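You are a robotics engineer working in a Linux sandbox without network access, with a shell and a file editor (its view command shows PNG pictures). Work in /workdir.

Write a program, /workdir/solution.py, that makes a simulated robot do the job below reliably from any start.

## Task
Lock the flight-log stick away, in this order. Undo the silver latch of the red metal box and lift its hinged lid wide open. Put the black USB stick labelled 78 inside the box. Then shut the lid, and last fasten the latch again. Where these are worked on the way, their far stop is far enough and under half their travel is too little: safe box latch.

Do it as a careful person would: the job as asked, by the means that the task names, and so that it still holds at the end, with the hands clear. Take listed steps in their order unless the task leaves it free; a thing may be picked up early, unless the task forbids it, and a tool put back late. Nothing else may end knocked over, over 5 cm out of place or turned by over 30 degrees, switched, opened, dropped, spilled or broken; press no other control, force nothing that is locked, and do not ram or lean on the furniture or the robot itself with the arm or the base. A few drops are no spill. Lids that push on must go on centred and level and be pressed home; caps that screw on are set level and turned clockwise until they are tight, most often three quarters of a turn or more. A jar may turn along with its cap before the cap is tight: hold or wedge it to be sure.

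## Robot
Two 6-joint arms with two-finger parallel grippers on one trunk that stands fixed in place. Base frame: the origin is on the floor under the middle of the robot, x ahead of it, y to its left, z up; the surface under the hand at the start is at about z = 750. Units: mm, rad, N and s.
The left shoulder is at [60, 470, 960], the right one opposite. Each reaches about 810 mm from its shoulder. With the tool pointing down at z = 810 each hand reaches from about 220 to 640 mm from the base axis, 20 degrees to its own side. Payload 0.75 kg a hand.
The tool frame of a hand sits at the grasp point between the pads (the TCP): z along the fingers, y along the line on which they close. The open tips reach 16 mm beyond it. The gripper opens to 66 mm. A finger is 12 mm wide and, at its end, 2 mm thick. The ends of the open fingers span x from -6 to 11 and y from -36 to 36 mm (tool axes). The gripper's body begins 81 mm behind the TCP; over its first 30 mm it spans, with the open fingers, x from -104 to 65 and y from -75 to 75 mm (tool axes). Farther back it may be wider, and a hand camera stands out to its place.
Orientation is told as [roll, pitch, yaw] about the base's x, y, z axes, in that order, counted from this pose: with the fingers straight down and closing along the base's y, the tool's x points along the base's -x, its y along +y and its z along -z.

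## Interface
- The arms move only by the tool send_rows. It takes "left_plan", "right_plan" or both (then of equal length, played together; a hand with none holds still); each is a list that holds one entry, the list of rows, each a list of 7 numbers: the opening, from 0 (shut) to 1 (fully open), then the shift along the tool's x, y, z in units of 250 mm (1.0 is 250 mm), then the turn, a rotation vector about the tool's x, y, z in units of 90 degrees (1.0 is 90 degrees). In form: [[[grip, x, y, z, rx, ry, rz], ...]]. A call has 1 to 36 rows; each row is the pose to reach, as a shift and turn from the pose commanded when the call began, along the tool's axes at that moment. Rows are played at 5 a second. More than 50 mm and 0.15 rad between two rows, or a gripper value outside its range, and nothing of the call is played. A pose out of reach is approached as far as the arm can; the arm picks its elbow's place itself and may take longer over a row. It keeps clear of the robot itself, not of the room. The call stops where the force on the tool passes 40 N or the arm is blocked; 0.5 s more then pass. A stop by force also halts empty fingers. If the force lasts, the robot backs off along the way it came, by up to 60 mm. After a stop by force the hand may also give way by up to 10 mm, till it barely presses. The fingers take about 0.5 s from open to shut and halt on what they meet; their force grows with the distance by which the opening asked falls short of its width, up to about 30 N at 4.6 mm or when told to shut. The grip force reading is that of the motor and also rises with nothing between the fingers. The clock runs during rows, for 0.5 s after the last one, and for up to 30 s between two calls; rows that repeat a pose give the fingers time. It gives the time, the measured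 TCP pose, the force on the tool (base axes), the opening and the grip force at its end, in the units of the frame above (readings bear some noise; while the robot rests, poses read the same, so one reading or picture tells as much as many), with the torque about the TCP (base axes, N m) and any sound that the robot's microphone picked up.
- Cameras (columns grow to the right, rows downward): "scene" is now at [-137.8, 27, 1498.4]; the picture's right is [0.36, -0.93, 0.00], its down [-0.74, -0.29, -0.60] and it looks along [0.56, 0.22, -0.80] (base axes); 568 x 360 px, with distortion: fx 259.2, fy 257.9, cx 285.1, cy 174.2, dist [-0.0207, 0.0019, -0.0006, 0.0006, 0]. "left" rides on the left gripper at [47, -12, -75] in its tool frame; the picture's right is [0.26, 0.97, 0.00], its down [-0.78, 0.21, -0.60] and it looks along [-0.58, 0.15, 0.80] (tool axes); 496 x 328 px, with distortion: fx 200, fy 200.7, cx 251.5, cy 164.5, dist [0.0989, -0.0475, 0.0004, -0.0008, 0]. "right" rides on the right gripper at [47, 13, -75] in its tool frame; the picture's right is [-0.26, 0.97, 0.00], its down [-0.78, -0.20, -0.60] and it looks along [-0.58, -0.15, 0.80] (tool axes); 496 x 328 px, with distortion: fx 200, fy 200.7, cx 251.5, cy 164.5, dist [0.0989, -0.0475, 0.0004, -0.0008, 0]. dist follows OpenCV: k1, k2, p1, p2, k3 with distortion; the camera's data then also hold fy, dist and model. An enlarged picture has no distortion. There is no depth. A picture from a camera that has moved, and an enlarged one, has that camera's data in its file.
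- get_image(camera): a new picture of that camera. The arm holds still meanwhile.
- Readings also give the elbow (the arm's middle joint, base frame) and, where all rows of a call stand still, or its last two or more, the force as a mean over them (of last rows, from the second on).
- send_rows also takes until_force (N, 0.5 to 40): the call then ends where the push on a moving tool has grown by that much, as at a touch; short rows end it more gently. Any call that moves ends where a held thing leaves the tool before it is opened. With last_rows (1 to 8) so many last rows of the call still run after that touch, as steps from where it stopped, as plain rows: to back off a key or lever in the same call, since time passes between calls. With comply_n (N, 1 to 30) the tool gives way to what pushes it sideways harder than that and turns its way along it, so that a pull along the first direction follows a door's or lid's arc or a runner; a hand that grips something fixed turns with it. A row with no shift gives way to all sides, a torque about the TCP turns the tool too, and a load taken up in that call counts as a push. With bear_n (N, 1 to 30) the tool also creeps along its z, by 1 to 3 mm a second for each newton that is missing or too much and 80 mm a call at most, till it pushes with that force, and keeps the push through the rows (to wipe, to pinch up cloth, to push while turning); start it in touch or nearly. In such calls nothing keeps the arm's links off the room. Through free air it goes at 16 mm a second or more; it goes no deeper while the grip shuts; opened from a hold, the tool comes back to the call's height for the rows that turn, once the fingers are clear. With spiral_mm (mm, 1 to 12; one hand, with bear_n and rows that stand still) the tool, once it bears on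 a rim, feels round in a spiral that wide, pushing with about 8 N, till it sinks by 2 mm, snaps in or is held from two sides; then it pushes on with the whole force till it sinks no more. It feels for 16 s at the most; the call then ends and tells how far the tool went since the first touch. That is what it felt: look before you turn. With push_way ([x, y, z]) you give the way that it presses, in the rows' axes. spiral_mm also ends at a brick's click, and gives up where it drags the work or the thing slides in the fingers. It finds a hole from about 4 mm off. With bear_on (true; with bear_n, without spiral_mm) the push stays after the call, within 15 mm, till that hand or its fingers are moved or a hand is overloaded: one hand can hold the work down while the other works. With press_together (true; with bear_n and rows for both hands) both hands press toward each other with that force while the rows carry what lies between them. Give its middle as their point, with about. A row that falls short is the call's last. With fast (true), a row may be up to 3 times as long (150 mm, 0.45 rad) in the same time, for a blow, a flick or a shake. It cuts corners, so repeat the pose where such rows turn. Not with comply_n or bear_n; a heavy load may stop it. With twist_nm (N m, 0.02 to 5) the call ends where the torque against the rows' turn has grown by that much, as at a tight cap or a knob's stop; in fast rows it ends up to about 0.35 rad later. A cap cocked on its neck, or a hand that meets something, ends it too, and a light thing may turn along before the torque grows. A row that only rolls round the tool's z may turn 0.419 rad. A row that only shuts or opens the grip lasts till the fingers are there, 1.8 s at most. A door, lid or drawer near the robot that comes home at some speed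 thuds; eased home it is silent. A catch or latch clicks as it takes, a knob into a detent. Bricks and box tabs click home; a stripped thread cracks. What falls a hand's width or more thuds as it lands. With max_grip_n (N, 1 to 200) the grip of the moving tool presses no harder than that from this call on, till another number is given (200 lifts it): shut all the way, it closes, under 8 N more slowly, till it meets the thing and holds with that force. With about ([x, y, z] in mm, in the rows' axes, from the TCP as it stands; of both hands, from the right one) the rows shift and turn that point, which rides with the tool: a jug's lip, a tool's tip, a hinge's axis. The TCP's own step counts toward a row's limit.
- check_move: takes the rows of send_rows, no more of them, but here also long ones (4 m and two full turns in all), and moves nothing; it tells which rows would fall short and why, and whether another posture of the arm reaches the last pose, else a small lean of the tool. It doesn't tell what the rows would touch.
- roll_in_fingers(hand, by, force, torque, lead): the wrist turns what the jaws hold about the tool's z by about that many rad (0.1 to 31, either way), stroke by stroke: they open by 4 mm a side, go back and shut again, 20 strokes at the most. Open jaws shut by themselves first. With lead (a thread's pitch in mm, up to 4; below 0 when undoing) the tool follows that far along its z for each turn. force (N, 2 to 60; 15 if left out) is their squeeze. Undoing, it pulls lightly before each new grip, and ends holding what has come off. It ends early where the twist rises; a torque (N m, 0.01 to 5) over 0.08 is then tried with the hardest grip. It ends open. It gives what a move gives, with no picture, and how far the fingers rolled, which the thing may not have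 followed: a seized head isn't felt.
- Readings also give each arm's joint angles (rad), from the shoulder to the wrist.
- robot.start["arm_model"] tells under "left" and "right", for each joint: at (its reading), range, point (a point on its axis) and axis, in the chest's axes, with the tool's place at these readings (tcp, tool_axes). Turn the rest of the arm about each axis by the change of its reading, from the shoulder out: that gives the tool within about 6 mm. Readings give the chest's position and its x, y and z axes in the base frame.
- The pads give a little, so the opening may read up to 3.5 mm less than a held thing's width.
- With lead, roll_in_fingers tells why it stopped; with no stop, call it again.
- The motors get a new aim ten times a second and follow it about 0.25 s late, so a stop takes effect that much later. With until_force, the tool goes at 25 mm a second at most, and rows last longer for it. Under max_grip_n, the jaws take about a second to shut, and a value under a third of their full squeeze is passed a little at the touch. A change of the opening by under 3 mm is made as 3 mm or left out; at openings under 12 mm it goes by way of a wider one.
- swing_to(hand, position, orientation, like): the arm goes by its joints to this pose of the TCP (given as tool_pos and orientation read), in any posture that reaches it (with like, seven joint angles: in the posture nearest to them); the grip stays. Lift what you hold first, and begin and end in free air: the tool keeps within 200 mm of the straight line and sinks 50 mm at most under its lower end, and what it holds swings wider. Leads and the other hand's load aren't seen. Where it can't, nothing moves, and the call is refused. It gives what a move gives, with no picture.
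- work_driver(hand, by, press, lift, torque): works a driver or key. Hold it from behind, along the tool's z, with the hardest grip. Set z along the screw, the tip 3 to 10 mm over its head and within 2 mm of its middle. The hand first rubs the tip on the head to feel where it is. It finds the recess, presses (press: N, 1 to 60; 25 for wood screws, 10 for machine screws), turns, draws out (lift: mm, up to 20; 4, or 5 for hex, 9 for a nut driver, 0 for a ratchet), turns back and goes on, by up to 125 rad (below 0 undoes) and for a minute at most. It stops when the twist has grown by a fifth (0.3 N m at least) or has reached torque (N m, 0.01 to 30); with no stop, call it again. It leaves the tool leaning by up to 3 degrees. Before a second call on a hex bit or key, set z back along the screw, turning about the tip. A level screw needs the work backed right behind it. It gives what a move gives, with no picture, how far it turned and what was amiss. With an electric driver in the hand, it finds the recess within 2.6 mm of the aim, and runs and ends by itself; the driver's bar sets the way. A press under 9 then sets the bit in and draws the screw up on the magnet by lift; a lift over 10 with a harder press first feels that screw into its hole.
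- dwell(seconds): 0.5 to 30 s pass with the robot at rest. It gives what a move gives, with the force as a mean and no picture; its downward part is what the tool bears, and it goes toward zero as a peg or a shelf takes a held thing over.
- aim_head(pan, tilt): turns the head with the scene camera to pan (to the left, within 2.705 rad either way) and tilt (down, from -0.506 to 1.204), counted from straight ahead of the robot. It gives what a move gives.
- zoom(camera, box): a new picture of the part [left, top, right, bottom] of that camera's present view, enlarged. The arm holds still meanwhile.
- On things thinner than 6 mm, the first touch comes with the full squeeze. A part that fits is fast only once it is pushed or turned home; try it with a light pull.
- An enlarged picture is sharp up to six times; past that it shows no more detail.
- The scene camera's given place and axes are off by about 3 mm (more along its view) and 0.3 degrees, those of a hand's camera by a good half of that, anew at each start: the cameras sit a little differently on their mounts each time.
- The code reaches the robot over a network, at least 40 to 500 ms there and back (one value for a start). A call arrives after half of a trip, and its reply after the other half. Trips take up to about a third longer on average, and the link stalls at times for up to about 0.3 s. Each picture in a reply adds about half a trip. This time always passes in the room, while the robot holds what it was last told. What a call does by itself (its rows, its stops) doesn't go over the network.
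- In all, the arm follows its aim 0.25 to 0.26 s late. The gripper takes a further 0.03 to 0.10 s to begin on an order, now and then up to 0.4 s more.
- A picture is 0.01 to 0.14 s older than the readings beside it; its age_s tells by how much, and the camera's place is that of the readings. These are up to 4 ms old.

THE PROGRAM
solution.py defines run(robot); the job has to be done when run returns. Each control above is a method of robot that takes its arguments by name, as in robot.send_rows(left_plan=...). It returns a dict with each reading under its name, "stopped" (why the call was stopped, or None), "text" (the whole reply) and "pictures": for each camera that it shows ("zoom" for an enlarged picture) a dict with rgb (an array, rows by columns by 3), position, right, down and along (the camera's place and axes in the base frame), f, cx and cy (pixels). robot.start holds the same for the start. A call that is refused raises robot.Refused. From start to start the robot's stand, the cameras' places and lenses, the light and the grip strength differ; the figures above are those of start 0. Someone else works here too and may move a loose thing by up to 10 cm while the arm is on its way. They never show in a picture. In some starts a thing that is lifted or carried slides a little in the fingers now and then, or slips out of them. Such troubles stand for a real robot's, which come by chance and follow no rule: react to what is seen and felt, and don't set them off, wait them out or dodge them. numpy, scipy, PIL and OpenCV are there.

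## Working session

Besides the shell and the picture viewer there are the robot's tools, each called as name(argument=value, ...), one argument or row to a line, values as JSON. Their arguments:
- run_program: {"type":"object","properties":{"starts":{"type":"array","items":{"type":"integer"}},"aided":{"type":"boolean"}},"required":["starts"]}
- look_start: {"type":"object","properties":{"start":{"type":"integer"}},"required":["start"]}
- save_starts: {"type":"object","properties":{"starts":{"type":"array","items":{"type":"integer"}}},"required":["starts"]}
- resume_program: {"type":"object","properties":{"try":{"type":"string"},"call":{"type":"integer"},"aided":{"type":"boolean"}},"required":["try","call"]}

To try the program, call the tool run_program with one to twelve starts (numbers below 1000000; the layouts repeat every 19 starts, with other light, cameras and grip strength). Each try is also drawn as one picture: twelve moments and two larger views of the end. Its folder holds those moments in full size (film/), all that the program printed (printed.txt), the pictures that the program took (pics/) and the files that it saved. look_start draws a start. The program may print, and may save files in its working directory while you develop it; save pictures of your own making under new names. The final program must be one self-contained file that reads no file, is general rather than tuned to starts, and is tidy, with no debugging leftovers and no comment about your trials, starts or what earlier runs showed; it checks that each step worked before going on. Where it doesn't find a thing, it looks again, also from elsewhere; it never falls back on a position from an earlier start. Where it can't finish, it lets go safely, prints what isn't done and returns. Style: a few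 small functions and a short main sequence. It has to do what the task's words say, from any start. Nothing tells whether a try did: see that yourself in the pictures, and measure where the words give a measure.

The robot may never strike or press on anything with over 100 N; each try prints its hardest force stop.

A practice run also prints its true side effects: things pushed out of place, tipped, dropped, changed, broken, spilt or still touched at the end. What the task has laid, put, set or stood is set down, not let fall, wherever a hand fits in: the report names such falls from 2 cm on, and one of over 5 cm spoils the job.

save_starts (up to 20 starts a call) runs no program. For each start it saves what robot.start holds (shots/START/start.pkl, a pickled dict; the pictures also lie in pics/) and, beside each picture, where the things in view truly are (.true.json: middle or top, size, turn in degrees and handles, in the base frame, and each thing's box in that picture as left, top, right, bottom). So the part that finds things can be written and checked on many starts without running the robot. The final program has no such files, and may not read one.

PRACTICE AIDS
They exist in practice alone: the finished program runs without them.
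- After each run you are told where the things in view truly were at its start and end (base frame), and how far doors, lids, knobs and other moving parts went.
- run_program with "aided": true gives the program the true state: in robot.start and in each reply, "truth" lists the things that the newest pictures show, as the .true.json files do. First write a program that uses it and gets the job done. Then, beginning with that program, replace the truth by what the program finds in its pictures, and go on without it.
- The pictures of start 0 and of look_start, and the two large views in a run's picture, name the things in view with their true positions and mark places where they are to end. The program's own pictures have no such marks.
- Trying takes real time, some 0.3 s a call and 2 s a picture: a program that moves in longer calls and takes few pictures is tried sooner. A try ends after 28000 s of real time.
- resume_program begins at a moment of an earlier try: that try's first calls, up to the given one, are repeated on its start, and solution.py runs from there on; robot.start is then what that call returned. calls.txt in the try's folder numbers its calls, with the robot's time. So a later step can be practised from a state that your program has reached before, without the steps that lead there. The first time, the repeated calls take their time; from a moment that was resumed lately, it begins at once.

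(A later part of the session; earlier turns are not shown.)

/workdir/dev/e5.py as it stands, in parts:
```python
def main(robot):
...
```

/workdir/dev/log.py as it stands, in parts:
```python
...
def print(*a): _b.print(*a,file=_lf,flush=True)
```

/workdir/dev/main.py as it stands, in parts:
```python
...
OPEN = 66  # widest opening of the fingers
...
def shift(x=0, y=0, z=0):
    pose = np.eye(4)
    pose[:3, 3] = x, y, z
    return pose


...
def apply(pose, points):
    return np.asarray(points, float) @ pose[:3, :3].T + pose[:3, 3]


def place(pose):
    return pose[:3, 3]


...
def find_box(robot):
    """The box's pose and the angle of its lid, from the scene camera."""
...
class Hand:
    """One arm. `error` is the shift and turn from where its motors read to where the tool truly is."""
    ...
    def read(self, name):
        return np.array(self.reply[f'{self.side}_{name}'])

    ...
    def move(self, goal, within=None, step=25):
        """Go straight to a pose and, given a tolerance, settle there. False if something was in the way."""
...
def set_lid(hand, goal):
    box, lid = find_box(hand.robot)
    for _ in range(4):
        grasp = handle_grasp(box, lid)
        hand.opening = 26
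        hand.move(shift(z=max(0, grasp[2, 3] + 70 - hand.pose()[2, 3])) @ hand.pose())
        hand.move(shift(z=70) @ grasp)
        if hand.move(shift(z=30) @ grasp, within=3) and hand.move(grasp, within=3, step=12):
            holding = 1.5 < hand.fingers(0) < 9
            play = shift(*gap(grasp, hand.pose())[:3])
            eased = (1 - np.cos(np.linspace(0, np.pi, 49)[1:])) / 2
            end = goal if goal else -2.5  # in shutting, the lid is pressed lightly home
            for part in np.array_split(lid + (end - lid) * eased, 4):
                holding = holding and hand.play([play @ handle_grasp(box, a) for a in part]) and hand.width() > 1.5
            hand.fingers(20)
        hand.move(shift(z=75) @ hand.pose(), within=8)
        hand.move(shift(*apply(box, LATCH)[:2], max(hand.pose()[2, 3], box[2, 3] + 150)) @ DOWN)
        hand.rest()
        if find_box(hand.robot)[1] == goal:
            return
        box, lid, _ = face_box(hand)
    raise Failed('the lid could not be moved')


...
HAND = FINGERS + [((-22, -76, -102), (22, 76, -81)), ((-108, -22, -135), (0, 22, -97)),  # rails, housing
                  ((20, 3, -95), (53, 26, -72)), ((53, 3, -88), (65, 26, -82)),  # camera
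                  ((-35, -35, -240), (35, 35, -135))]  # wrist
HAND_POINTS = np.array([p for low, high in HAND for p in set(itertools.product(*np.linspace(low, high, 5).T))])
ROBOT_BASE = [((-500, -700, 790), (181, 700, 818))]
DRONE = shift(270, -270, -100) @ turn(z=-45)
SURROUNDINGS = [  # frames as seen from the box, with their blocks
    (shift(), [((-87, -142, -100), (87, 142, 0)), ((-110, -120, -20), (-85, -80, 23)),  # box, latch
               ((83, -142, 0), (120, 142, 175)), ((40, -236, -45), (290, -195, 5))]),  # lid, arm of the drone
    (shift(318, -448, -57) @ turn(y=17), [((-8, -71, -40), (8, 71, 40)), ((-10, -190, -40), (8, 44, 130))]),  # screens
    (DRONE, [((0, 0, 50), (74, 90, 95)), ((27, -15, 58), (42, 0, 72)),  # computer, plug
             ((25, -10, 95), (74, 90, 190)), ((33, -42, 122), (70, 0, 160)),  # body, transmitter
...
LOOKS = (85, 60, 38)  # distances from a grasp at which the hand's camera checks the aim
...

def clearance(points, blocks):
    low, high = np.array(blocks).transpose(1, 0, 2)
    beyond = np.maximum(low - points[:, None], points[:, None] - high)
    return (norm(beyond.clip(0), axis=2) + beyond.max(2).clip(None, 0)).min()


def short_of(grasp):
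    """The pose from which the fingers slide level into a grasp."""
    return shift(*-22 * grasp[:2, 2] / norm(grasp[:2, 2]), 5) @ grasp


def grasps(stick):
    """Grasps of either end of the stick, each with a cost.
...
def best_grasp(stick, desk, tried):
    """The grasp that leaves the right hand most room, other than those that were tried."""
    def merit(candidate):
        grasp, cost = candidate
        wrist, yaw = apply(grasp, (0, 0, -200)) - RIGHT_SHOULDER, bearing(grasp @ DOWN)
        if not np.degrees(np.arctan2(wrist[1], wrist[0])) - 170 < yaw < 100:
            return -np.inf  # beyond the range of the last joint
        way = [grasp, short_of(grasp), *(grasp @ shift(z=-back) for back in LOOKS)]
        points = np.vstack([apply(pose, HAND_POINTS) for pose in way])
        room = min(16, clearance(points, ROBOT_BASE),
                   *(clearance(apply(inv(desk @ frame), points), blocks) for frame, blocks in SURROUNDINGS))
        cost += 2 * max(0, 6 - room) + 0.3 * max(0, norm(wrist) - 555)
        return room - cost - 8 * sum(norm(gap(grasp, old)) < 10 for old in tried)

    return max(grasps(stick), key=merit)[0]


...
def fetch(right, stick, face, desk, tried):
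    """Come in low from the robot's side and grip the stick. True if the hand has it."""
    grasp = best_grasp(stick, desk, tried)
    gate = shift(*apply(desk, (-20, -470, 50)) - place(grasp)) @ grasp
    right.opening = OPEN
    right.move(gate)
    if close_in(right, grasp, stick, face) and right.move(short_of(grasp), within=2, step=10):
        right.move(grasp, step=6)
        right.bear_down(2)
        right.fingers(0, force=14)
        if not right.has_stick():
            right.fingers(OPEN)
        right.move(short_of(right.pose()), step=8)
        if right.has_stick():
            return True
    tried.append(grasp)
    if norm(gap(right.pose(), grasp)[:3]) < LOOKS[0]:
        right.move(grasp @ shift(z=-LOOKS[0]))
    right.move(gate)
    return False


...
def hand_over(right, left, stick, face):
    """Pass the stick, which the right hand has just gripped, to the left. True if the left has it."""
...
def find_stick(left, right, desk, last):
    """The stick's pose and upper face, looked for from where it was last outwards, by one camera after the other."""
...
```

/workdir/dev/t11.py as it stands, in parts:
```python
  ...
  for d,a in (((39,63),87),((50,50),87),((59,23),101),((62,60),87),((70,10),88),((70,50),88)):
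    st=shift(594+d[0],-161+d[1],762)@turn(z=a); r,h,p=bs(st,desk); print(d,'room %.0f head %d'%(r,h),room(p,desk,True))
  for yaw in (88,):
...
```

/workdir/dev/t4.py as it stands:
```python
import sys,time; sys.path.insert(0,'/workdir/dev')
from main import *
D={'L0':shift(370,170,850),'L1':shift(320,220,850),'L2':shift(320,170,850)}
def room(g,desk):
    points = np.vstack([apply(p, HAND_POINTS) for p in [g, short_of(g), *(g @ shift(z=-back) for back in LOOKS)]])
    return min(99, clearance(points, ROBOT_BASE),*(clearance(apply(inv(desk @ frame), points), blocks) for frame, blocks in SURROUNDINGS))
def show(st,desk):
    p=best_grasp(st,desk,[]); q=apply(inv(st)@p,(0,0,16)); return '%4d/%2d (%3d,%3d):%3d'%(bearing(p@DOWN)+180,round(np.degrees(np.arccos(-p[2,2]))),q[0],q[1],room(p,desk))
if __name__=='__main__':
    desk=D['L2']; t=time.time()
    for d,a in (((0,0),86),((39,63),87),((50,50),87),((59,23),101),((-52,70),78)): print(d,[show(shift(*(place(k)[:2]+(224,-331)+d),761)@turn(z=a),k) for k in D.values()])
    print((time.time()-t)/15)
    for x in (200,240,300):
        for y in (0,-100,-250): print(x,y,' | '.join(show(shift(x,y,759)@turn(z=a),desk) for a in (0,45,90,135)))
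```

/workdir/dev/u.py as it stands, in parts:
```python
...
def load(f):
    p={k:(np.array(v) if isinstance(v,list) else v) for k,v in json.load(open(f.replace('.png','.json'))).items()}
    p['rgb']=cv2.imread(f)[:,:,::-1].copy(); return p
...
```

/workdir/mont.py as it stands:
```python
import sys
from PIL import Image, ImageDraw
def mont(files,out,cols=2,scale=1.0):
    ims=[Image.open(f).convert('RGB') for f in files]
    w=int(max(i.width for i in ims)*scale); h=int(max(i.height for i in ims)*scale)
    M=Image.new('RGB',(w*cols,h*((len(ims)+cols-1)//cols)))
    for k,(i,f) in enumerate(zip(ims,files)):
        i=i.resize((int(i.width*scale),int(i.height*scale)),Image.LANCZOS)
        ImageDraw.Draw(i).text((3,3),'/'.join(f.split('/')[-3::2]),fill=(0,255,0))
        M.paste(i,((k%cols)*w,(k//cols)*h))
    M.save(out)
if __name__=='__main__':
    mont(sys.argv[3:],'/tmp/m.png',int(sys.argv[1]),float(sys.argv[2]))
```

```bash
cd /workdir; cat > dev/dr.py <<'E'
"""when did the drone move"""
import sys,pickle
for r in sys.argv[1:]:
    L=pickle.load(open('runs/%s/log.pkl'%r,'rb')); last={}; out=[]
    for i,(n,kw,rep) in enumerate(L):
        for t in rep.get('truth',[]):
            if t['name'] in ('propeller nut','heavy drone','video receiver'):
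                c=t['centre'][:2]
                if t['name'] not in last or max(abs(a-b) for a,b in zip(c,last[t['name']]))>1.5: last[t['name']]=c; out.append('%d:%s %s'%(i,t['name'][:5],c))
    print(r,' '.join(out))
E
python3 dev/dr.py 016_start7 011_start7 011_start13 010_start2 020_start2; grep -B8 -A6 thud runs/020_start7/log.txt | cut -c1-150; sed -n '/^ 5[5-9] /,/^ 72 /p' runs/011_start13/log.txt | grep -v "fit \[" | cut -c1-130 | head -40
```

```text
016_start7 6:prope [359.0, -3.0] 6:video [638.0, -228.0] 7:video [645.0, -225.0] 7:heavy [729.0, 28.0] 7:prope [368.0, -6.0] 8:heavy [731.0, 28.0] 8:prope [371.0, -9.0] 9:heavy [733.0, 28.0] 9:prope [372.0, -11.0] 13:heavy [744.0, 34.0] 13:prope [384.0, -9.0]
011_start7 0:prope [359.0, -3.0] 37:heavy [720.0, 25.0] 51:video [638.0, -228.0] 80:heavy [731.0, 29.0] 91:prope [371.0, -10.0] 117:heavy [739.0, 33.0] 131:prope [380.0, -10.0] 139:heavy [741.0, 32.0] 140:heavy [739.0, 32.0] 159:heavy [741.0, 32.0] 173:prope [381.0, -12.0] 236:prope [382.0, -14.0]
011_start13 0:prope [359.0, -3.0] 36:prope [704.0, 387.0] 37:prope [359.0, -3.0] 37:prope [704.0, 387.0] 37:heavy [720.0, 25.0] 38:prope [359.0, -3.0] 38:prope [704.0, 387.0] 39:prope [359.0, -3.0] 39:prope [704.0, 387.0] 40:prope [359.0, -3.0] 40:prope [704.0, 387.0] 41:prope [359.0, -3.0] 51:video [638.0, -228.0] 90:prope [360.0, -5.0] 94:video [641.0, -227.0] 94:heavy [724.0, 26.0] 96:video [651.0, -225.0] 96:heavy [729.0, 22.0] 97:heavy [727.0, 22.0] 107:prope [367.0, -18.0] 114:heavy [732.0, 23.0] 126:prope [373.0, -23.0] 139:heavy [738.0, 28.0] 140:heavy [740.0, 28.0] 154:prope [380.0, -14.0] 214:heavy [742.0, 30.0] 229:prope [383.0, -13.0] 265:video [653.0, -224.0] 265:heavy [745.0, 31.0]
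010_start2 0:prope [359.0, -53.0] 40:heavy [720.0, -25.0] 54:video [638.0, -278.0] 87:heavy [725.0, -22.0] 88:heavy [728.0, -20.0] 102:prope [367.0, -48.0] 119:heavy [732.0, -18.0] 133:prope [371.0, -46.0]
020_start2 0:prope [359.0, -53.0] 48:heavy [720.0, -25.0] 62:video [638.0, -278.0]
123 l 154.5 n12 [ 321.  233. 1003.] e [ 0.7  1.  -0. ] 0.5 F [16 -7  0] w 5.7 
124       TRUE safe box lid 12
124       TRUE usb stick ([308.0, 199.0, 758.0], 1.0, 90)
124       TRUE battery safe box ([306.0, 218.0, 802.0], -89.0, 0)
124 l 157.5 n12 [251. 231. 926.] e [1.4 0.3 2.1] 1.0 F [4 3 6] w 5.7 
125       TRUE safe box lid 0
125       TRUE usb stick ([307.0, 198.0, 758.0], 2.0, 90)
125       TRUE battery safe box ([305.0, 217.0, 802.0], -89.0, 0)
125 l 160.4 n12 [239. 227. 889.] e [ 1.4 -3.5  7.8] 1.3 F [ 1 10 24] w 5.7  heard: thud
126 l 161.7 n3 [234. 227. 882.] e [-4.5 -0.1 -7.2] 1.4 F [3 0 7] w 19.8 
127 l 163.1 n4 [234. 227. 956.] e [-0.1 -0.7 -0.4] 0.2 F [  1  -2 -10] w 19.8 
128 l 167.0 n17 [ 224.  128. 1000.] e [2.  0.9 0.1] 0.4 F [-5 14 -6] w 19.8 
129 l 170.2 n13 [ 248.  421. 1120.] e [-2.3  1.4 -0.1] 1.3 F [  2  -2 -10] w 19.8 
132     fit [-0.3 17.8  1. ] 0.71
132     fit [-0.1 -2.8 -0.1] 0.75
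 55 r 73.5 n3 [ 492. -154.  818.] e [ 0.   1.1 -0.3] 0.5 F [-12  -6   4] w 43.9 
 57     find_label [ 549.5 -102.   761.    86. ] (0.0s)
 57     true_up [ 5.6 -3.3  0.3  1.  -0.9 -0.1] (0.0s)
 58       TRUE usb stick ([581.0, -68.0, 758.0], -3.0, 90)
 58 r 75.0 n2 [ 530. -151.  793.] e [-0.6 -0.6 -1.1] 0.2 F [-13  -5   4] w 43.9 
 59       TRUE usb stick ([594.0, -55.0, 758.0], -3.0, 90)
 60       TRUE usb stick ([596.0, -53.0, 758.0], -3.0, 90)
 60     find_label None (0.0s)
 61       TRUE usb stick ([606.0, -45.0, 758.0], -4.0, 90)
 61 r 76.5 n2 [ 491. -156.  811.] e [-0.9 -1.4 -7.2] 1.0 F [14  8 -8] w 43.9 
 62 r 77.7 n3 [ 442. -147.  859.] e [ 0.1 -0.5  1. ] 0.3 F [12  8 -7] w 43.9 
 63 r 79.6 n6 [ 322. -193.  889.] e [0.8 1.5 0.6] 0.5 F [ 9  8 -4] w 43.9 
 63     pick False (0.1s)
 64 r 80.8 n3 [ 321. -193.  941.] e [-1.6 -0.3  0.6] 0.2 F [  2   0 -10] w 43.9 
 65 r 86.1 n23 [ 277. -453. 1117.] e [-2.8 -2.9 -3.4] 1.7 F [ 2  1 -8] w 43.9 
 67     find_label [611.3 -41.2 761.   85.7] (0.5s)
 70     find_box [323.9 220.1 850.   -0. ] lid 100.0 (0.1s)
 71 r 93.8 n23 [ 387. -137.  887.] e [ 2.9 -2.9 -1.8] 0.9 F [-8 -8  2] w 43.9 
 72 r 95.7 n6 [504. -87. 857.] e [-0.2 -0.8 -1.8] 0.2 F [-13  -9   2] w 43.9 
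```

```bash
cd /workdir
python3 - <<'E'
s=open('dev/main.py').read()
def rep(a,b):
    global s
    assert s.count(a)==1,a
    s=s.replace(a,b)
rep("HAND_POINTS = np.array([p for low, high in HAND for p in set(itertools.product(*np.linspace(low, high, 5).T))])\n","")
rep('''def clearance(points, blocks):
    low, high = np.array(blocks).transpose(1, 0, 2)
    beyond = np.maximum(low - points[:, None], points[:, None] - high)
    return (norm(beyond.clip(0), axis=2) + beyond.max(2).clip(None, 0)).min()
''','''def surface(block):
    """Points all over the faces of a block."""
    low, high = np.array(block)
    points = np.array(list(itertools.product(*map(np.linspace, low, high, np.ceil((high - low) / 14).astype(int) + 1))))
    return points[((points == low) | (points == high)).any(1)]


def clearance(points, block):
    """The least distance of the points from a block, below zero inside it."""
    beyond = np.maximum(block[0] - points, points - block[1]).T.copy()
    return (norm(beyond.clip(0), axis=0) + beyond.max(0).clip(None, 0)).min()


def gate(grasp, desk):
    """The pose in the open, low on the robot's side of the desk, from which the right hand comes in."""
    return shift(*apply(desk, (-20, -470, 50)) - place(grasp)) @ grasp
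''')
rep('''        way = [grasp, short_of(grasp), *(grasp @ shift(z=-back) for back in LOOKS)]
        points = np.vstack([apply(pose, HAND_POINTS) for pose in way])
        room = min(16, clearance(points, ROBOT_BASE),
                   *(clearance(apply(inv(desk @ frame), points), blocks) for frame, blocks in SURROUNDINGS))
''','''        stops = [gate(grasp, desk), *(grasp @ shift(z=-back) for back in LOOKS), short_of(grasp), grasp]
        way = [a + (b - a) * k for a, b in zip(stops, stops[1:]) for k in np.arange(1, 0, -16 / norm(b - a))[:8]]
        points = np.vstack([apply(pose, hand) for pose in way])
        room = min(16, clearance(points, ROBOT_BASE),
                   *(clearance(apply(inv(desk @ frame), points), b) for frame, blocks in SURROUNDINGS for b in blocks))
''')
rep('''    return max(grasps(stick), key=merit)[0]''','''    hand = np.vstack([surface(block) for block in HAND])
    return max(grasps(stick), key=merit)[0]''')
rep("ROBOT_BASE = [((-500, -700, 790), (181, 700, 818))]","ROBOT_BASE = ((-500, -700, 790), (181, 700, 818))")
rep('''    """Come in low from the robot's side and grip the stick. True if the hand has it."""
    grasp = best_grasp(stick, desk, tried)
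    gate = shift(*apply(desk, (-20, -470, 50)) - place(grasp)) @ grasp
    right.opening = OPEN
    right.move(gate)
''','''    """Grip the stick where it lies. True if the hand has it."""
    grasp = best_grasp(stick, desk, tried)
    right.opening = OPEN
    right.move(gate(grasp, desk))
''')
rep("    right.move(gate)\n    return False","    right.move(gate(grasp, desk))\n    return False")
rep('''            eased = (1 - np.cos(np.linspace(0, np.pi, 49)[1:])) / 2
            end = goal if goal else -2.5  # in shutting, the lid is pressed lightly home
            for part in np.array_split(lid + (end - lid) * eased, 4):
''','''            end = goal if goal else -2.5  # in shutting, the lid is pressed lightly home
            eased = np.interp(range(1, 53), (0, 4, 26, 52), (0, 0.08, 0.87, 1))
            for part in np.array_split(lid + (end - lid) * eased, 4):
''')
open('dev/main.py','w').write(s)
t=open('dev/t4.py').read()
i=t.index('def room'); j=t.index('def show')
t=t[:i]+'''HP=np.vstack([surface(b) for b in HAND])
def room(g,desk,detail=False):
    stops = [gate(g, desk), *(g @ shift(z=-back) for back in LOOKS), short_of(g), g]
    way = [a + (b - a) * k for a, b in zip(stops, stops[1:]) for k in np.arange(1, 0, -8 / norm(b - a))]
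    R=[(round(clearance(apply(inv(desk @ frame)@p, HP), b)),k-len(way),b[0]) for k,p in enumerate(way) for frame, blocks in SURROUNDINGS+[(inv(desk),[ROBOT_BASE])] for b in blocks]
    return min(R) if detail else min(R)[0]
'''+t[j:].replace("%3d'%","%s'%").replace("room(p,desk))","room(p,desk,True))")
open('dev/t4.py','w').write(t)
E
sed -i 's/^    for x in (200,240,300):/    for x in (200,240,300)[:int(sys.argv[1])]:/' dev/t4.py; OMP_NUM_THREADS=1 python3 dev/t4.py 0
```

```text
(0, 0) ['  86/38 (-13,  0):(18, -10, (-15, -7, -5))', '  86/38 (-13,  0):(18, -10, (-15, -7, -5))', '  86/38 (-13,  0):(18, -10, (-15, -7, -5))']
(39, 63) ['  45/42 ( -2,  2):(8, -3, (27, -15, 58))', '  51/42 ( -3,  5):(7, -3, (27, -15, 58))', '  45/42 ( -2,  2):(8, -3, (27, -15, 58))']
(50, 50) ['  45/42 ( -2,  2):(-3, -3, (33, -42, 122))', '  69/38 ( -9, 12):(-7, -2, (33, -42, 122))', '  45/42 ( -2,  2):(-3, -3, (33, -42, 122))']
(59, 23) ['  65/42 ( -3,  5):(-5, -9, (-15, -7, -5))', '  65/38 ( -5,  0):(-7, -2, (33, -42, 122))', '  65/38 ( -5,  0):(-7, -2, (33, -42, 122))']
(-52, 70) ['  72/38 (-11,  0):(19, -43, (-43, -28, 205))', '  72/38 (-11,  0):(19, -43, (-43, -28, 205))', '  72/38 (-11,  0):(19, -43, (-43, -28, 205))']
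1.4219115416208903
```

```bash
cd /workdir; cat > dev/s4.py <<'E'

def _main(robot):
    if 'arm_model' not in robot.start: robot.start['arm_model']=_pk.load(open('/workdir/shots/0/start.pkl','rb'))['arm_model']
    left,right=Hand(robot,'left'),Hand(robot,'right')
    desk=shift(*place(find_box(robot)[0])); stick,tried=None,[]
    for _ in range(5):
        stick,face=find_stick(left,right,desk,stick)
        if fetch(right,stick,face,desk,tried):
            hand_over(right,left,stick,face); return
E
cat dev/main.py dev/dbg.py dev/s4.py > solution.py
```

```text
(no output)
```

resume_program(
  try="010_start2",
  call=71,
  aided=true,
)

```text
start 2: the program ran to its end; ended at 153 s after 47 calls; force stops 1, the hardest at 40 N; side effects: usb stick is still touched; picture: runs/021_start2/film.png
truly, at the start (base frame, mm): safe box latch middle [227.0, 80.0, 861.0], turned to 0.0 degrees (shut 0.0, open 90.0); safe box lid middle [318.0, 170.0, 853.0], turned to -0.0 degrees (shut 0.0, open 100.0); usb stick middle [544.0, -155.0, 758.0], turned -4.0 degrees; battery safe box middle [309.0, 170.0, 802.0], turned -90.0 degrees; propeller nut middle [359.0, -53.0, 907.0], turned -90.0 degrees; aisle side propeller middle [551.0, -540.0, 870.0], turned -90.0 degrees; aisle side small motor middle [557.0, -556.0, 857.0], turned to 0.0 degrees (shut 0.0, open 360.0); blue parts tray middle [495.0, 320.0, 759.0], turned -90.0 degrees; yellow parts tray middle [495.0, 180.0, 759.0], turned -90.0 degrees; aisle side heavy motor middle [359.0, -53.0, 860.0], turned to -0.0 degrees (shut 0.0, open 360.0)
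truly, at the end (base frame, mm): safe box latch middle [220.0, 77.0, 861.0], turned to 90.0 degrees (shut 0.0, open 90.0); safe box lid middle [426.0, 170.0, 938.0], turned to 100.0 degrees (shut 0.0, open 100.0); usb stick middle [275.0, -182.0, 823.0], turned 36.0 degrees; aisle side heavy motor middle [360.0, -53.0, 860.0], turned to 0.0 degrees (shut 0.0, open 360.0); propeller nut middle [360.0, -53.0, 907.0], turned -90.0 degrees; receiver search button middle [636.0, -340.0, 811.0], slid to -0.0 (shut 0.0, open 1.0); receiver band button middle [631.0, -340.0, 798.0], slid to -0.0 (shut 0.0, open 1.0); receiver channel button middle [627.0, -340.0, 784.0], slid to -0.0 (shut 0.0, open 1.0); receiver record button middle [623.0, -340.0, 771.0], slid to -0.0 (shut 0.0, open 1.0); phone middle [630.0, -426.0, 828.0], turned -93.0 degrees; aisle side propeller middle [551.0, -540.0, 870.0], turned -90.0 degrees; inner whip aerial middle [662.0, -319.0, 875.0], turned to -0.0 degrees (shut 0.0, open 75.0); aisle side small motor middle [557.0, -556.0, 857.0], turned to 0.0 degrees (shut 0.0, open 360.0); video receiver middle [638.0, -278.0, 793.0], turned -89.0 degrees; marker sheet middle [617.0, -387.0, 753.0], its own corners [[577.0, -210.0, 753.0], [463.0, -484.0, 753.0], [657.0, -565.0, 753.0], [771.0, -290.0, 753.0]], 100% lying open; outer whip aerial middle [661.0, -242.0, 877.0], turned to -0.0 degrees (shut 0.0, open 75.0)
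truly, parts that move: safe box latch turns from 0 (shut) to 90 (open) degrees: 0 at the start, 0 to 90 on the way, 90 at the end; safe box lid turns from 0 (shut) to 100 (open) degrees: -0 at the start, -0 to 100 on the way, 100 at the end; aisle side small motor turns from 0 (shut) to 360 (open) degrees: 0 at the start, 0 to 0 on the way, 0 at the end; aisle side heavy motor turns from 0 (shut) to 360 (open) degrees: -0 at the start, -0 to -0 on the way, 0 at the end; outer heavy motor turns from 0 (shut) to 360 (open) degrees: -0 at the start, -0 to -0 on the way, -0 at the end; outer whip aerial turns from 0 (shut) to 75 (open) degrees: -0 at the start, -0 to -0 on the way, -0 at the end; inner whip aerial turns from 0 (shut) to 75 (open) degrees: -0 at the start, -0 to -0 on the way, -0 at the end; inner heavy motor turns from 0 (shut) to 360 (open) degrees: -0 at the start, -0 to -0 on the way, -0 at the end
```

resume_program(
  try="011_start7",
  call=66,
  aided=true,
)

```text
start 7: the program ran to its end; ended at 178 s after 59 calls; force stops 0; side effects: none; picture: runs/022_start7/film.png
truly, at the start (base frame, mm): safe box latch middle [227.0, 130.0, 861.0], turned to 0.0 degrees (shut 0.0, open 90.0); safe box lid middle [318.0, 220.0, 853.0], turned to -0.0 degrees (shut 0.0, open 100.0); usb stick middle [544.0, -105.0, 758.0], turned -4.0 degrees; battery safe box middle [309.0, 220.0, 802.0], turned -90.0 degrees; aisle side propeller middle [551.0, -490.0, 870.0], turned -90.0 degrees; aisle side small motor middle [557.0, -506.0, 857.0], turned to 0.0 degrees (shut 0.0, open 360.0); blue parts tray middle [495.0, 370.0, 759.0], turned -90.0 degrees; propeller nut middle [359.0, -3.0, 907.0], turned -90.0 degrees; yellow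 parts tray middle [495.0, 230.0, 759.0], turned -90.0 degrees
truly, at the end (base frame, mm): safe box latch middle [219.0, 124.0, 861.0], turned to 90.0 degrees (shut 0.0, open 90.0); safe box lid middle [424.0, 220.0, 938.0], turned to 100.0 degrees (shut 0.0, open 100.0); usb stick middle [603.0, -82.0, 758.0], turned 11.0 degrees; battery safe box top [317.0, 219.0, 753.0], turned -90.0 degrees; propeller nut middle [359.0, -3.0, 907.0], turned -90.0 degrees; aisle side heavy motor middle [359.0, -3.0, 860.0], turned to -0.0 degrees (shut 0.0, open 360.0); receiver record button middle [623.0, -290.0, 771.0], slid to -0.0 (shut 0.0, open 1.0); video receiver middle [638.0, -228.0, 793.0], turned -89.0 degrees; marker sheet middle [617.0, -337.0, 753.0], its own corners [[577.0, -160.0, 753.0], [463.0, -434.0, 753.0], [657.0, -515.0, 753.0], [771.0, -240.0, 754.0]], 100% lying open; phone middle [630.0, -376.0, 828.0], turned -93.0 degrees; inner whip aerial middle [662.0, -269.0, 875.0], turned to -0.0 degrees (shut 0.0, open 75.0); outer whip aerial middle [661.0, -192.0, 877.0], turned to -0.0 degrees (shut 0.0, open 75.0); aisle side small motor middle [557.0, -506.0, 857.0], turned to 0.0 degrees (shut 0.0, open 360.0); aisle side propeller middle [551.0, -490.0, 870.0], turned -90.0 degrees; phone stand middle [665.0, -378.0, 784.0], turned to 44.0 degrees (shut 0.0, open 44.0); battery safe box middle [307.0, 219.0, 802.0], turned -90.0 degrees
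truly, parts that move: safe box latch turns from 0 (shut) to 90 (open) degrees: 0 at the start, 0 to 90 on the way, 90 at the end; safe box lid turns from 0 (shut) to 100 (open) degrees: -0 at the start, -0 to 100 on the way, 100 at the end; aisle side small motor turns from 0 (shut) to 360 (open) degrees: 0 at the start, 0 to 0 on the way, 0 at the end; aisle side heavy motor turns from 0 (shut) to 360 (open) degrees: -0 at the start, -0 to -0 on the way, -0 at the end; receiver search button slides from 0 (shut) to 1 (open) mm: -0 at the start, -0 to -0 on the way, -0 at the end; receiver band button slides from 0 (shut) to 1 (open) mm: -0 at the start, -0 to -0 on the way, -0 at the end; receiver power button slides from 0 (shut) to 1 (open) mm: -0 at the start, -0 to -0 on the way, -0 at the end; receiver channel button slides from 0 (shut) to 1 (open) mm: -0 at the start, -0 to -0 on the way, -0 at the end
```

resume_program(
  try="011_start13",
  call=65,
  aided=true,
)

```text
start 13: the program ran to its end; ended at 258 s after 109 calls; force stops 2, the hardest at 40 N; side effects: usb stick is still touched; picture: runs/023_start13/film.png
truly, at the start (base frame, mm): safe box latch middle [227.0, 130.0, 861.0], turned to 0.0 degrees (shut 0.0, open 90.0); safe box lid middle [318.0, 220.0, 853.0], turned to -0.0 degrees (shut 0.0, open 100.0); usb stick middle [544.0, -105.0, 758.0], turned -4.0 degrees; aisle side propeller middle [551.0, -490.0, 870.0], turned -90.0 degrees; aisle side small motor middle [557.0, -506.0, 857.0], turned to 0.0 degrees (shut 0.0, open 360.0); battery safe box middle [309.0, 220.0, 802.0], turned -90.0 degrees; propeller nut middle [359.0, -3.0, 907.0], turned -90.0 degrees
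truly, at the end (base frame, mm): safe box latch middle [222.0, 126.0, 861.0], turned to 90.0 degrees (shut 0.0, open 90.0); safe box lid middle [427.0, 221.0, 938.0], turned to 100.0 degrees (shut 0.0, open 100.0); usb stick middle [265.0, -160.0, 818.0], turned 36.0 degrees; aisle side heavy motor middle [387.0, 12.0, 864.0], turned to 0.0 degrees (shut 0.0, open 360.0); aisle side propeller middle [551.0, -490.0, 870.0], turned -90.0 degrees; phone middle [630.0, -376.0, 828.0], turned -93.0 degrees; receiver search button middle [636.0, -290.0, 811.0], slid to -0.0 (shut 0.0, open 1.0); receiver band button middle [632.0, -290.0, 798.0], slid to -0.0 (shut 0.0, open 1.0); receiver channel button middle [627.0, -290.0, 784.0], slid to -0.0 (shut 0.0, open 1.0); receiver record button middle [623.0, -290.0, 771.0], slid to -0.0 (shut 0.0, open 1.0); marker sheet middle [617.0, -337.0, 753.0], its own corners [[577.0, -160.0, 753.0], [463.0, -434.0, 753.0], [657.0, -515.0, 753.0], [771.0, -240.0, 753.0]], 100% lying open; inner whip aerial middle [662.0, -269.0, 875.0], turned to -0.0 degrees (shut 0.0, open 75.0); video receiver middle [638.0, -228.0, 793.0], turned -89.0 degrees; outer whip aerial middle [661.0, -192.0, 877.0], turned to -0.0 degrees (shut 0.0, open 75.0); phone stand middle [665.0, -378.0, 784.0], turned to 44.0 degrees (shut 0.0, open 44.0); battery safe box middle [310.0, 221.0, 802.0], turned -90.0 degrees
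truly, parts that move: safe box latch turns from 0 (shut) to 90 (open) degrees: 0 at the start, 0 to 90 on the way, 90 at the end; safe box lid turns from 0 (shut) to 100 (open) degrees: -0 at the start, -0 to 100 on the way, 100 at the end; aisle side small motor turns from 0 (shut) to 360 (open) degrees: 0 at the start, 0 to 0 on the way, 0 at the end; aisle side heavy motor turns from 0 (shut) to 360 (open) degrees: -0 at the start, -0 to -0 on the way, 0 at the end; outer heavy motor turns from 0 (shut) to 360 (open) degrees: -0 at the start, -0 to -0 on the way, -0 at the end; outer whip aerial turns from 0 (shut) to 75 (open) degrees: -0 at the start, -0 to -0 on the way, -0 at the end; inner whip aerial turns from 0 (shut) to 75 (open) degrees: -0 at the start, -0 to -0 on the way, -0 at the end; inner heavy motor turns from 0 (shut) to 360 (open) degrees: -0 at the start, -0 to -0 on the way, -0 at the end
```

```bash
cd /workdir; python3 dev/dr.py 021_start2 022_start7 023_start13; for r in 021_start2 022_start7; do echo == $r; grep -v -E '  fit \[|true_up|close_in True' runs/$r/log.txt | cut -c1-125 | head -42; done
```

```text
021_start2 6:prope [359.0, -53.0] 6:video [638.0, -278.0] 7:heavy [720.0, -25.0]
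022_start7 6:prope [359.0, -3.0] 6:video [638.0, -228.0] 7:heavy [720.0, 25.0]
023_start13 6:prope [359.0, -3.0] 6:video [638.0, -228.0] 7:heavy [720.0, 25.0] 33:heavy [737.0, 37.0] 34:heavy [744.0, 42.0] 38:prope [383.0, 8.0] 57:heavy [747.0, 44.0] 57:prope [386.0, 11.0] 83:heavy [749.0, 45.0] 83:prope [388.0, 12.0]
== 021_start2
  1       TRUE safe box latch 90
  1       TRUE safe box lid 100
  1       TRUE usb stick ([583.0, -92.0, 758.0], -3.0, 90)
  1       TRUE battery safe box ([309.0, 171.0, 802.0], -90.0, 0)
  3     find_box [319.5 177.1 850.   -0.3] lid 100.0 (0.2s)
  5     find_face lab [584.9 -93.3 761.   87. ] (1.0s)
  5     best_grasp [582.  -95.5 756. ] in stick [-2.3  2.8 -5. ] head 45 lean 42 (0.9s)
  6 r 102.2 n25 [ 303. -296.  906.] e [ 3.4 -2.8  6.4] 1.7 F [ 2 -1  4] w 66.0 
  7 r 105.2 n12 [ 531. -148.  819.] e [ -3.5  -4.2 -12.3] 0.8 F [-12  -7   6] w 66.0 
  8 r 106.1 n1 [ 534. -144.  824.] e [-0.6 -0.6 -7.5] 1.0 F [-2 -1 -8] w 66.0 
  9 r 107.0 n1 [ 535. -143.  832.] e [1.  0.7 1.4] 0.2 F [16  8 -9] w 66.0 
 11     find_face lab [ 588.  -100.9  761.    84. ] (0.1s)
 12 r 108.4 n1 [ 547. -130.  819.] e [0.8 1.1 6.6] 0.9 F [-11  -7   7] w 66.0 
 13 r 109.2 n1 [ 547. -131.  812.] e [ 1.1  0.3 -0.2] 0.5 F [-13  -6   6] w 66.0 
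 15     find_face lab [585.2 -93.3 761.   86.9] (0.1s)
 16 r 110.9 n1 [ 555. -120.  796.] e [-1.4  0.9 -0.5] 0.3 F [-13  -6   7] w 66.0 
 18     find_face lab [584.6 -93.6 761.   87.1] (0.1s)
 19 r 112.7 n3 [ 558. -118.  773.] e [-1.   0.4  0.3] 0.5 F [-12  -4  10] w 66.0 
 20       TRUE usb stick ([582.0, -91.0, 758.0], -4.0, 90)
 20 r 114.4 n4 [ 570. -102.  764.] e [-4.5  1.1 -4. ] 1.1 F [ 7  4 -3] w 65.8 stopped in row 4 (right hand): the force on the
 21 r 116.1 n5 [ 571. -101.  764.] e [ 0.6  1.4 -0.2] 0.8 F [-5 -3  8] w 65.6 
 22       TRUE usb stick ([590.0, -83.0, 758.0], -47.0, 90)
 22 r 119.8 n3 [ 572. -101.  763.] e [ 1.9 -0.6 -0.5] 0.7 F [-6 -3  5] w 19.8 
 23       TRUE usb stick ([571.0, -101.0, 758.0], -47.0, 90)
 23 r 121.0 n3 [ 554. -120.  763.] e [-3.1 -3.4 -5.2] 0.8 F [ 12   6 -11] w 19.8 
 23     fetch True (1.3s)
 24       TRUE usb stick ([553.0, -118.0, 781.0], -47.0, 90)
 24 r 122.0 n2 [ 535. -138.  786.] e [-1.8 -0.6 -3.9] 0.5 F [ 13   7 -12] w 19.8 
 25       TRUE usb stick ([555.0, -120.0, 784.0], -47.0, 90)
 25 r 123.1 n1 [ 537. -139.  789.] e [-0.  -1.9 -0.8] 0.5 F [-1  1 -6] w 19.8 
 26       TRUE usb stick ([339.0, -268.0, 814.0], 36.0, 90)
 26 r 127.1 n16 [ 360. -285.  817.] e [ 4.2  2.4 -0.4] 1.4 F [14  4 -9] w 19.8 
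 27       TRUE usb stick ([335.0, -271.0, 815.0], 37.0, 90)
 27 r 127.9 n1 [ 357. -287.  817.] e [ 0.6 -0.1  0.5] 0.8 F [13  3 -8] w 19.8 
 28       TRUE usb stick ([275.0, -184.0, 821.0], 36.0, 90)
 28 r 129.8 n6 [ 297. -200.  824.] e [ 0.4 -2.9 -2.7] 0.4 F [14  5 -8] w 19.8 
 28     carry True (0.0s)
 29       TRUE usb stick ([274.0, -184.0, 822.0], 36.0, 90)
 29 l 135.2 n24 [ 240. -112.  881.] e [  2.5   6.2 -11.1] 1.6 F [-4 21  1] w 66.0 
 30       TRUE usb stick ([273.0, -184.0, 822.0], 36.0, 90)
 30 l 136.2 n1 [ 237. -121.  889.] e [-0.6 -2.2 -3. ] 0.5 F [-1  6 -5] w 66.0 
 31 l 137.1 n1 [ 235. -120.  887.] e [-1.8 -1.7 -4.8] 0.6 F [  5 -24  -4] w 66.0 
== 022_start7
  1       TRUE safe box latch 90
  1       TRUE safe box lid 100
  1       TRUE usb stick ([603.0, -82.0, 758.0], 11.0, 90)
  1       TRUE battery safe box ([307.0, 219.0, 802.0], -90.0, 0)
  3     find_box [319.5 218.6 850.    0.4] lid 100.0 (0.2s)
  5     find_face lab [607.7 -89.3 761.  102.1] (0.8s)
  5     best_grasp [605.5 -92.1 756. ] in stick [-2.3  2.8 -5. ] head 60 lean 42 (0.8s)
  6 r 86.8 n23 [ 301. -254.  905.] e [ 1.2 -2.9  4.6] 1.8 F [ 3 -1  6] w 66.0 
  7 r 89.7 n12 [ 568. -155.  820.] e [ -3.8  -3.9 -10.7] 0.9 F [-16  -6   3] w 66.0 
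  8 r 90.5 n1 [ 573. -149.  828.] e [ 1.1  1.6 -3.4] 0.4 F [-8 -3 -6] w 66.0 
  9 r 91.2 n1 [ 571. -150.  826.] e [-0.9  0.7 -5.2] 0.7 F [18  9 -8] w 66.0 
 10 r 92.1 n1 [ 571. -152.  830.] e [-0.7 -0.9 -0.7] 0.3 F [20  9 -7] w 66.0 
 12     find_face lab None (0.1s)
 12     close_in False (0.1s)
 13 r 95.2 n12 [ 302. -248.  904.] e [2.1 2.9 3.9] 1.7 F [12  4 -3] w 66.0 
 13     fetch False (0.9s)
 14 r 96.2 n2 [ 299. -249.  939.] e [-2.3 -0.1 -1.2] 0.3 F [-1  0 -9] w 66.0 
 15 r 101.4 n23 [ 278. -452. 1118.] e [-2.3 -2.2 -2.3] 1.4 F [  0   1 -10] w 66.0 
 17     find_face lab [607.6 -89.3 761.  102. ] (0.8s)
 17     best_grasp [609.1 -96.1 756. ] in stick [-7.  0. -5.] head 72 lean 42 (0.8s)
 18 r 107.9 n21 [ 303. -255.  898.] e [ 3.8 -3.3 -1.7] 1.3 F [ 2 -1  6] w 66.0 
 19 r 111.0 n13 [ 585. -162.  820.] e [ -3.1  -2.1 -10.7] 0.5 F [-19  -6   4] w 66.0 
 20 r 111.8 n1 [ 589. -161.  826.] e [ 1.  -0.5 -4.8] 0.8 F [-6 -4 -6] w 66.0 
 21 r 112.6 n1 [ 588. -160.  827.] e [-0.5  0.4 -3.8] 0.7 F [22  8 -7] w 66.0 
 22 r 113.4 n1 [ 587. -160.  830.] e [-1.3  0.4 -1.2] 0.2 F [19  6 -7] w 66.0 
 24     find_face lab None (0.1s)
 24     close_in False (0.1s)
 25 r 114.4 n1 [ 589. -160.  834.] e [1.  0.7 2.6] 0.3 F [-8 -2 -6] w 66.0 
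 26 r 117.5 n13 [ 300. -252.  900.] e [ 0.8 -0.4 -0.1] 1.8 F [12  3 -4] w 66.0 
 26     fetch False (1.0s)
 27 r 118.5 n2 [ 298. -251.  939.] e [-2.2  0.4 -0.6] 0.2 F [ -2   1 -10] w 66.0 
 28 r 123.2 n21 [ 278. -452. 1118.] e [-2.1 -2.5 -1.6] 1.2 F [  0   2 -10] w 66.0 
 30     find_face lab [607.6 -89.3 761.  101.9] (0.8s)
 30     best_grasp [602.9 -94.2 756. ] in stick [-3.8  5.6 -5. ] head 66 lean 38 (0.8s)
 31 r 130.0 n22 [ 305. -254.  898.] e [ 5.2 -2.4 -1.7] 1.8 F [3 0 7] w 66.0 
 32 r 132.9 n12 [ 575. -154.  827.] e [-2.9 -3.  -8.5] 0.3 F [-18  -7   3] w 66.0 
 33 r 133.7 n1 [ 580. -151.  836.] e [ 2.6 -0.3  0.9] 0.5 F [-15  -7  -1] w 66.0 
 35     find_face lab None (0.1s)
 35     close_in False (0.1s)
 36 r 137.1 n13 [ 300. -252.  898.] e [ 0.5 -0.2 -1.8] 0.9 F [12  4 -4] w 66.0 
 36     fetch False (0.9s)
 37 r 138.0 n2 [ 298. -251.  939.] e [-1.8  0.2 -1. ] 0.3 F [ -1   0 -10] w 66.0 
```

```bash
cd /workdir; grep -v -E '  fit \[|true_up|close_in True|find_face|n2[0-9] ' runs/023_start13/log.txt | cut -c1-120 | head -95
```

```text
  1       TRUE safe box latch 90
  1       TRUE safe box lid 100
  1       TRUE usb stick ([606.0, -45.0, 758.0], -4.0, 90)
  1       TRUE battery safe box ([310.0, 221.0, 802.0], -90.0, 0)
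  3     find_box [323.9 220.2 850.    0. ] lid 100.0 (0.2s)
  5     best_grasp [609.8 -58.9 756. ] in stick [-5.8 -0.  -5. ] head 50 lean 42 (0.9s)
  7 r 99.1 n13 [ 565. -114.  823.] e [-0.5 -3.4 -8.1] 0.5 F [-14  -8   4] w 66.0 
  8 r 100.0 n1 [ 566. -110.  826.] e [-0.   0.7 -5.2] 0.5 F [-2  0 -6] w 66.0 
  9 r 100.8 n1 [ 563. -110.  824.] e [-2.8 -0.  -7.3] 0.9 F [18 10 -7] w 66.0 
 10 r 101.7 n1 [ 564. -111.  828.] e [-1.6 -0.9 -2.6] 0.6 F [ 2  2 -9] w 66.0 
 12     close_in False (0.1s)
 13 r 103.0 n1 [ 568. -110.  834.] e [1.9 0.6 3. ] 0.6 F [ 7  5 -8] w 66.0 
 14 r 106.2 n13 [ 305. -249.  901.] e [1.3 0.5 1. ] 1.8 F [11  5 -2] w 66.0 
 14     fetch False (1.1s)
 15 r 107.4 n2 [ 303. -249.  940.] e [-1.9  0.7  0. ] 0.5 F [ 0  5 -9] w 66.0 
 18     best_grasp [599.1 -60.  756. ] in stick [-7.6 10.7 -5. ] head 62 lean 42 (1.0s)
 20 r 123.9 n12 [ 564. -117.  824.] e [-3.2  2.5 -7. ] 0.5 F [-15  -6   4] w 66.0 
 21 r 124.8 n1 [ 565. -118.  823.] e [-2.4  1.3 -7.7] 1.2 F [-6  2 -8] w 66.0 
 22 r 125.6 n1 [ 564. -118.  825.] e [-3.1  1.5 -6.3] 0.6 F [19 15 -8] w 66.0 
 23 r 126.5 n1 [ 565. -118.  828.] e [-2.4  1.5 -3.3] 0.4 F [ 10  12 -11] w 66.0 
 25     close_in False (0.1s)
 26 r 127.8 n1 [ 567. -119.  831.] e [-0.1  0.7  0.2] 0.2 F [ -3   5 -12] w 66.0 
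 27 r 131.1 n13 [ 307. -252.  901.] e [ 3.2 -1.9  1.4] 2.5 F [12  4 -5] w 66.0 
 27     fetch False (1.1s)
 28 r 132.3 n2 [ 306. -250.  941.] e [-1.1  1.6  1. ] 0.7 F [ 1  4 -9] w 66.0 
 31     best_grasp [594.5 -64.5 756. ] in stick [-12.4  14.9  -5. ] head 74 lean 42 (1.0s)
 33 r 148.0 n13 [ 572. -135.  818.] e [ -4.1  -5.5 -12.8] 1.3 F [-32 -18   4] w 66.0 
 34 r 149.0 n1 [ 576. -132.  822.] e [ 0.5 -2.8 -8.6] 1.9 F [-26 -14  -9] w 66.0 
 35 r 149.8 n1 [ 576. -131.  823.] e [ 0.1 -1.9 -7.9] 1.3 F [ 11   1 -10] w 66.0 
 36 r 150.7 n1 [ 576. -131.  824.] e [ 0.2 -1.3 -7.2] 0.8 F [ 21   4 -14] w 66.0 
 36     close_in False (0.0s)
 37 r 151.5 n1 [ 575. -131.  825.] e [-0.7 -1.2 -6. ] 0.5 F [ 27   8 -16] w 66.0 
 38 r 154.8 n13 [ 305. -246.  913.] e [ 1.2  3.9 13.2] 4.0 F [10  7 -5] w 66.0 
 38     fetch False (1.0s)
 39 r 155.8 n2 [ 305. -246.  941.] e [0.2 0.4 0.7] 0.2 F [ 2  3 -9] w 66.0 
 42     best_grasp [609.9 -58.9 756. ] in stick [-5.8 -0.  -5. ] head 50 lean 42 (1.0s)
 44 r 171.9 n13 [ 565. -112.  821.] e [ -1.2  -1.4 -10.2] 0.8 F [-14  -7   4] w 66.0 
 45 r 172.7 n1 [ 565. -113.  820.] e [ -1.   -2.2 -10.6] 1.4 F [ 0  0 -8] w 66.0 
 46 r 173.6 n1 [ 565. -110.  831.] e [-1.1  0.3 -0.5] 0.3 F [18 10 -6] w 66.0 
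 49 r 175.0 n2 [580. -96. 824.] e [ 3.1  2.  12. ] 1.3 F [-16  -9   4] w 66.0 
 50 r 175.9 n1 [578. -97. 813.] e [0.6 0.6 0.3] 0.2 F [-8 -5  5] w 66.0 
 53 r 177.2 n1 [585. -87. 796.] e [-1.3 -0.7 -0.6] 0.4 F [-14  -9   7] w 66.0 
 56 r 178.9 n3 [589. -83. 773.] e [ 0.4  1.3 -0.4] 0.4 F [-14  -8   8] w 66.0 
 57 r 180.0 n4 [590. -81. 769.] e [-13.1 -13.7   0.8] 0.9 F [11  6 -3] w 66.0 stopped in row 3 (right hand): the force o
 58 r 181.6 n5 [592. -80. 769.] e [2.2 0.7 0.2] 1.0 F [-9 -4  7] w 66.0 
 59       TRUE usb stick ([621.0, -31.0, 758.0], -15.0, 90)
 59 r 185.9 n3 [593. -81. 767.] e [ 1.1 -1.2 -1.5] 0.6 F [-5 -3  4] w 0.0 
 60 r 187.9 n3 [593. -81. 767.] e [0.2 0.1 0. ] 0.1 F [5 3 0] w 66.0 
 61 r 189.2 n3 [577. -99. 767.] e [-1.7 -1.4 -5. ] 0.8 F [17  8 -9] w 66.0 
 62 r 190.4 n3 [ 565. -113.  826.] e [-1.6 -2.8 -4.9] 0.8 F [14  9 -9] w 66.0 
 63 r 193.7 n13 [ 306. -247.  905.] e [1.8 3.1 4.6] 1.4 F [10  6 -2] w 66.0 
 63     fetch False (1.3s)
 64 r 194.8 n2 [ 303. -246.  941.] e [-2.3  0.6  0.6] 0.5 F [ 0  6 -9] w 66.0 
 67     best_grasp [611.7 -43.4 756. ] in stick [-7.6 10.7 -5. ] head 50 lean 42 (0.7s)
 69 r 211.3 n13 [569. -99. 821.] e [ -0.   -3.5 -10.6] 0.9 F [-14  -8   4] w 66.0 
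 70 r 212.2 n1 [568. -95. 823.] e [-0.2  0.3 -8.3] 0.8 F [ 4  3 -7] w 66.0 
 71 r 213.0 n1 [566. -95. 826.] e [-2.5  0.2 -4.7] 0.6 F [18 11 -8] w 66.0 
 72 r 213.8 n1 [568. -96. 831.] e [-0.4 -0.4  0.1] 0.3 F [ 6  3 -8] w 66.0 
 75 r 215.2 n1 [583. -82. 826.] e [ 3.6  0.5 13.6] 1.2 F [-14 -11   3] w 66.0 
 76 r 216.1 n1 [580. -82. 813.] e [0.9 0.8 0.3] 0.5 F [2 0 4] w 66.0 
 79 r 217.5 n1 [586. -71. 795.] e [-2.8  0.5 -1. ] 0.4 F [-16 -10   6] w 66.0 
 82 r 219.4 n3 [592. -68. 773.] e [ 1.2  0.9 -0.1] 0.4 F [-14  -8   6] w 66.0 
 83       TRUE usb stick ([620.0, -31.0, 758.0], -15.0, 90)
 83 r 220.7 n4 [594. -57. 765.] e [-10.8  -5.1  -2.5] 0.9 F [20 12 -4] w 65.8 stopped in row 4 (right hand): the force o
 84 r 222.4 n5 [595. -57. 766.] e [1.2 0.1 0.9] 1.1 F [0 2 6] w 65.8 
 85       TRUE usb stick ([620.0, -24.0, 759.0], -41.0, 93)
 85 r 226.0 n3 [597. -58. 766.] e [ 1.9 -1.1 -0.4] 0.5 F [-8 -4  5] w 19.8 
 86       TRUE usb stick ([605.0, -44.0, 759.0], -42.0, 92)
 86 r 227.3 n3 [582. -76. 766.] e [-1.3 -1.5 -4.6] 0.7 F [16 11 -7] w 19.8 
 86     fetch True (1.0s)
 87       TRUE usb stick ([588.0, -65.0, 776.0], -42.0, 91)
 87 r 228.3 n2 [564. -98. 784.] e [-2.3 -2.5 -8.8] 0.9 F [17 10 -9] w 19.8 
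 88       TRUE usb stick ([590.0, -64.0, 786.0], -42.0, 92)
 88 r 229.2 n1 [566. -96. 793.] e [-0.3 -1.2  0.2] 0.3 F [10  6 -9] w 19.8 
 89       TRUE usb stick ([329.0, -246.0, 807.0], 35.0, 93)
 89 r 232.8 n15 [ 357. -282.  817.] e [1.  5.1 0.7] 1.1 F [ 11   4 -10] w 19.8 
 90       TRUE usb stick ([327.0, -251.0, 807.0], 36.0, 92)
 90 r 233.7 n1 [ 356. -287.  818.] e [-0.4 -0.1  1.5] 0.5 F [-7  0 -4] w 19.8 
 91       TRUE usb stick ([267.0, -163.0, 813.0], 36.0, 92)
 91 r 235.5 n6 [ 296. -199.  824.] e [ 0.1 -2.5 -3.2] 1.0 F [12  5 -8] w 19.8 
 92       TRUE usb stick ([267.0, -160.0, 817.0], 35.0, 93)
 92 r 236.4 n1 [ 296. -197.  826.] e [-0.5  0.2 -0.3] 0.4 F [ 12   6 -10] w 19.8 
 92     carry True (0.0s)
 93       TRUE usb stick ([266.0, -160.0, 818.0], 35.0, 93)
 94 l 242.8 n1 [ 237. -119.  884.] e [-0.6 -0.9 -7.9] 0.6 F [ 1 -4 -7] w 65.8 
 95 l 243.6 n1 [ 236. -118.  891.] e [-0.9  0.6 -0.3] 0.6 F [  4 -20  -5] w 65.8 
 98 l 244.9 n1 [ 248. -131.  880.] e [ 2.2 -1.   8.8] 1.1 F [-4 20  0] w 65.8 
 99 l 245.8 n1 [ 247. -129.  870.] e [ 1.4  0.6 -1.1] 0.4 F [-2 14  2] w 65.8 
102 l 247.1 n1 [ 252. -139.  854.] e [-1.5  0.3  0.9] 0.2 F [-5 18  2] w 65.8 
105       TRUE usb stick ([266.0, -160.0, 819.0], 35.0, 93)
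105 l 249.2 n5 [ 266. -157.  821.] e [ 0.1 -0.5 -0. ] 0.4 F [-6 19  3] w 65.8 
106       TRUE usb stick ([265.0, -160.0, 819.0], 36.0, 93)
106 l 252.8 n3 [ 268. -159.  822.] e [ 1.9 -1.8  0.3] 0.6 F [-4 17  2] w 20.0 
107 r 254.7 n3 [ 294. -197.  829.] e [0. 0. 0.] 0.2 F [0 0 0] w 39.8 
108 r 256.0 n3 [ 317. -222.  865.] e [ 1.9  1.7 -0.7] 0.8 F [  0   1 -11] w 39.8 
```

```bash
cd /workdir; A=$(ls runs/022_start7/pics/*_right.png | sed -n '1p;3p'); B=$(ls runs/023_start13/pics/*_right.png | sed -n '1p;3p;5p'); C=$(ls runs/021_start2/pics/*_right.png | sed -n '3p'); python3 mont.py 3 1 $A $B $C
```

```text
(no output)
```

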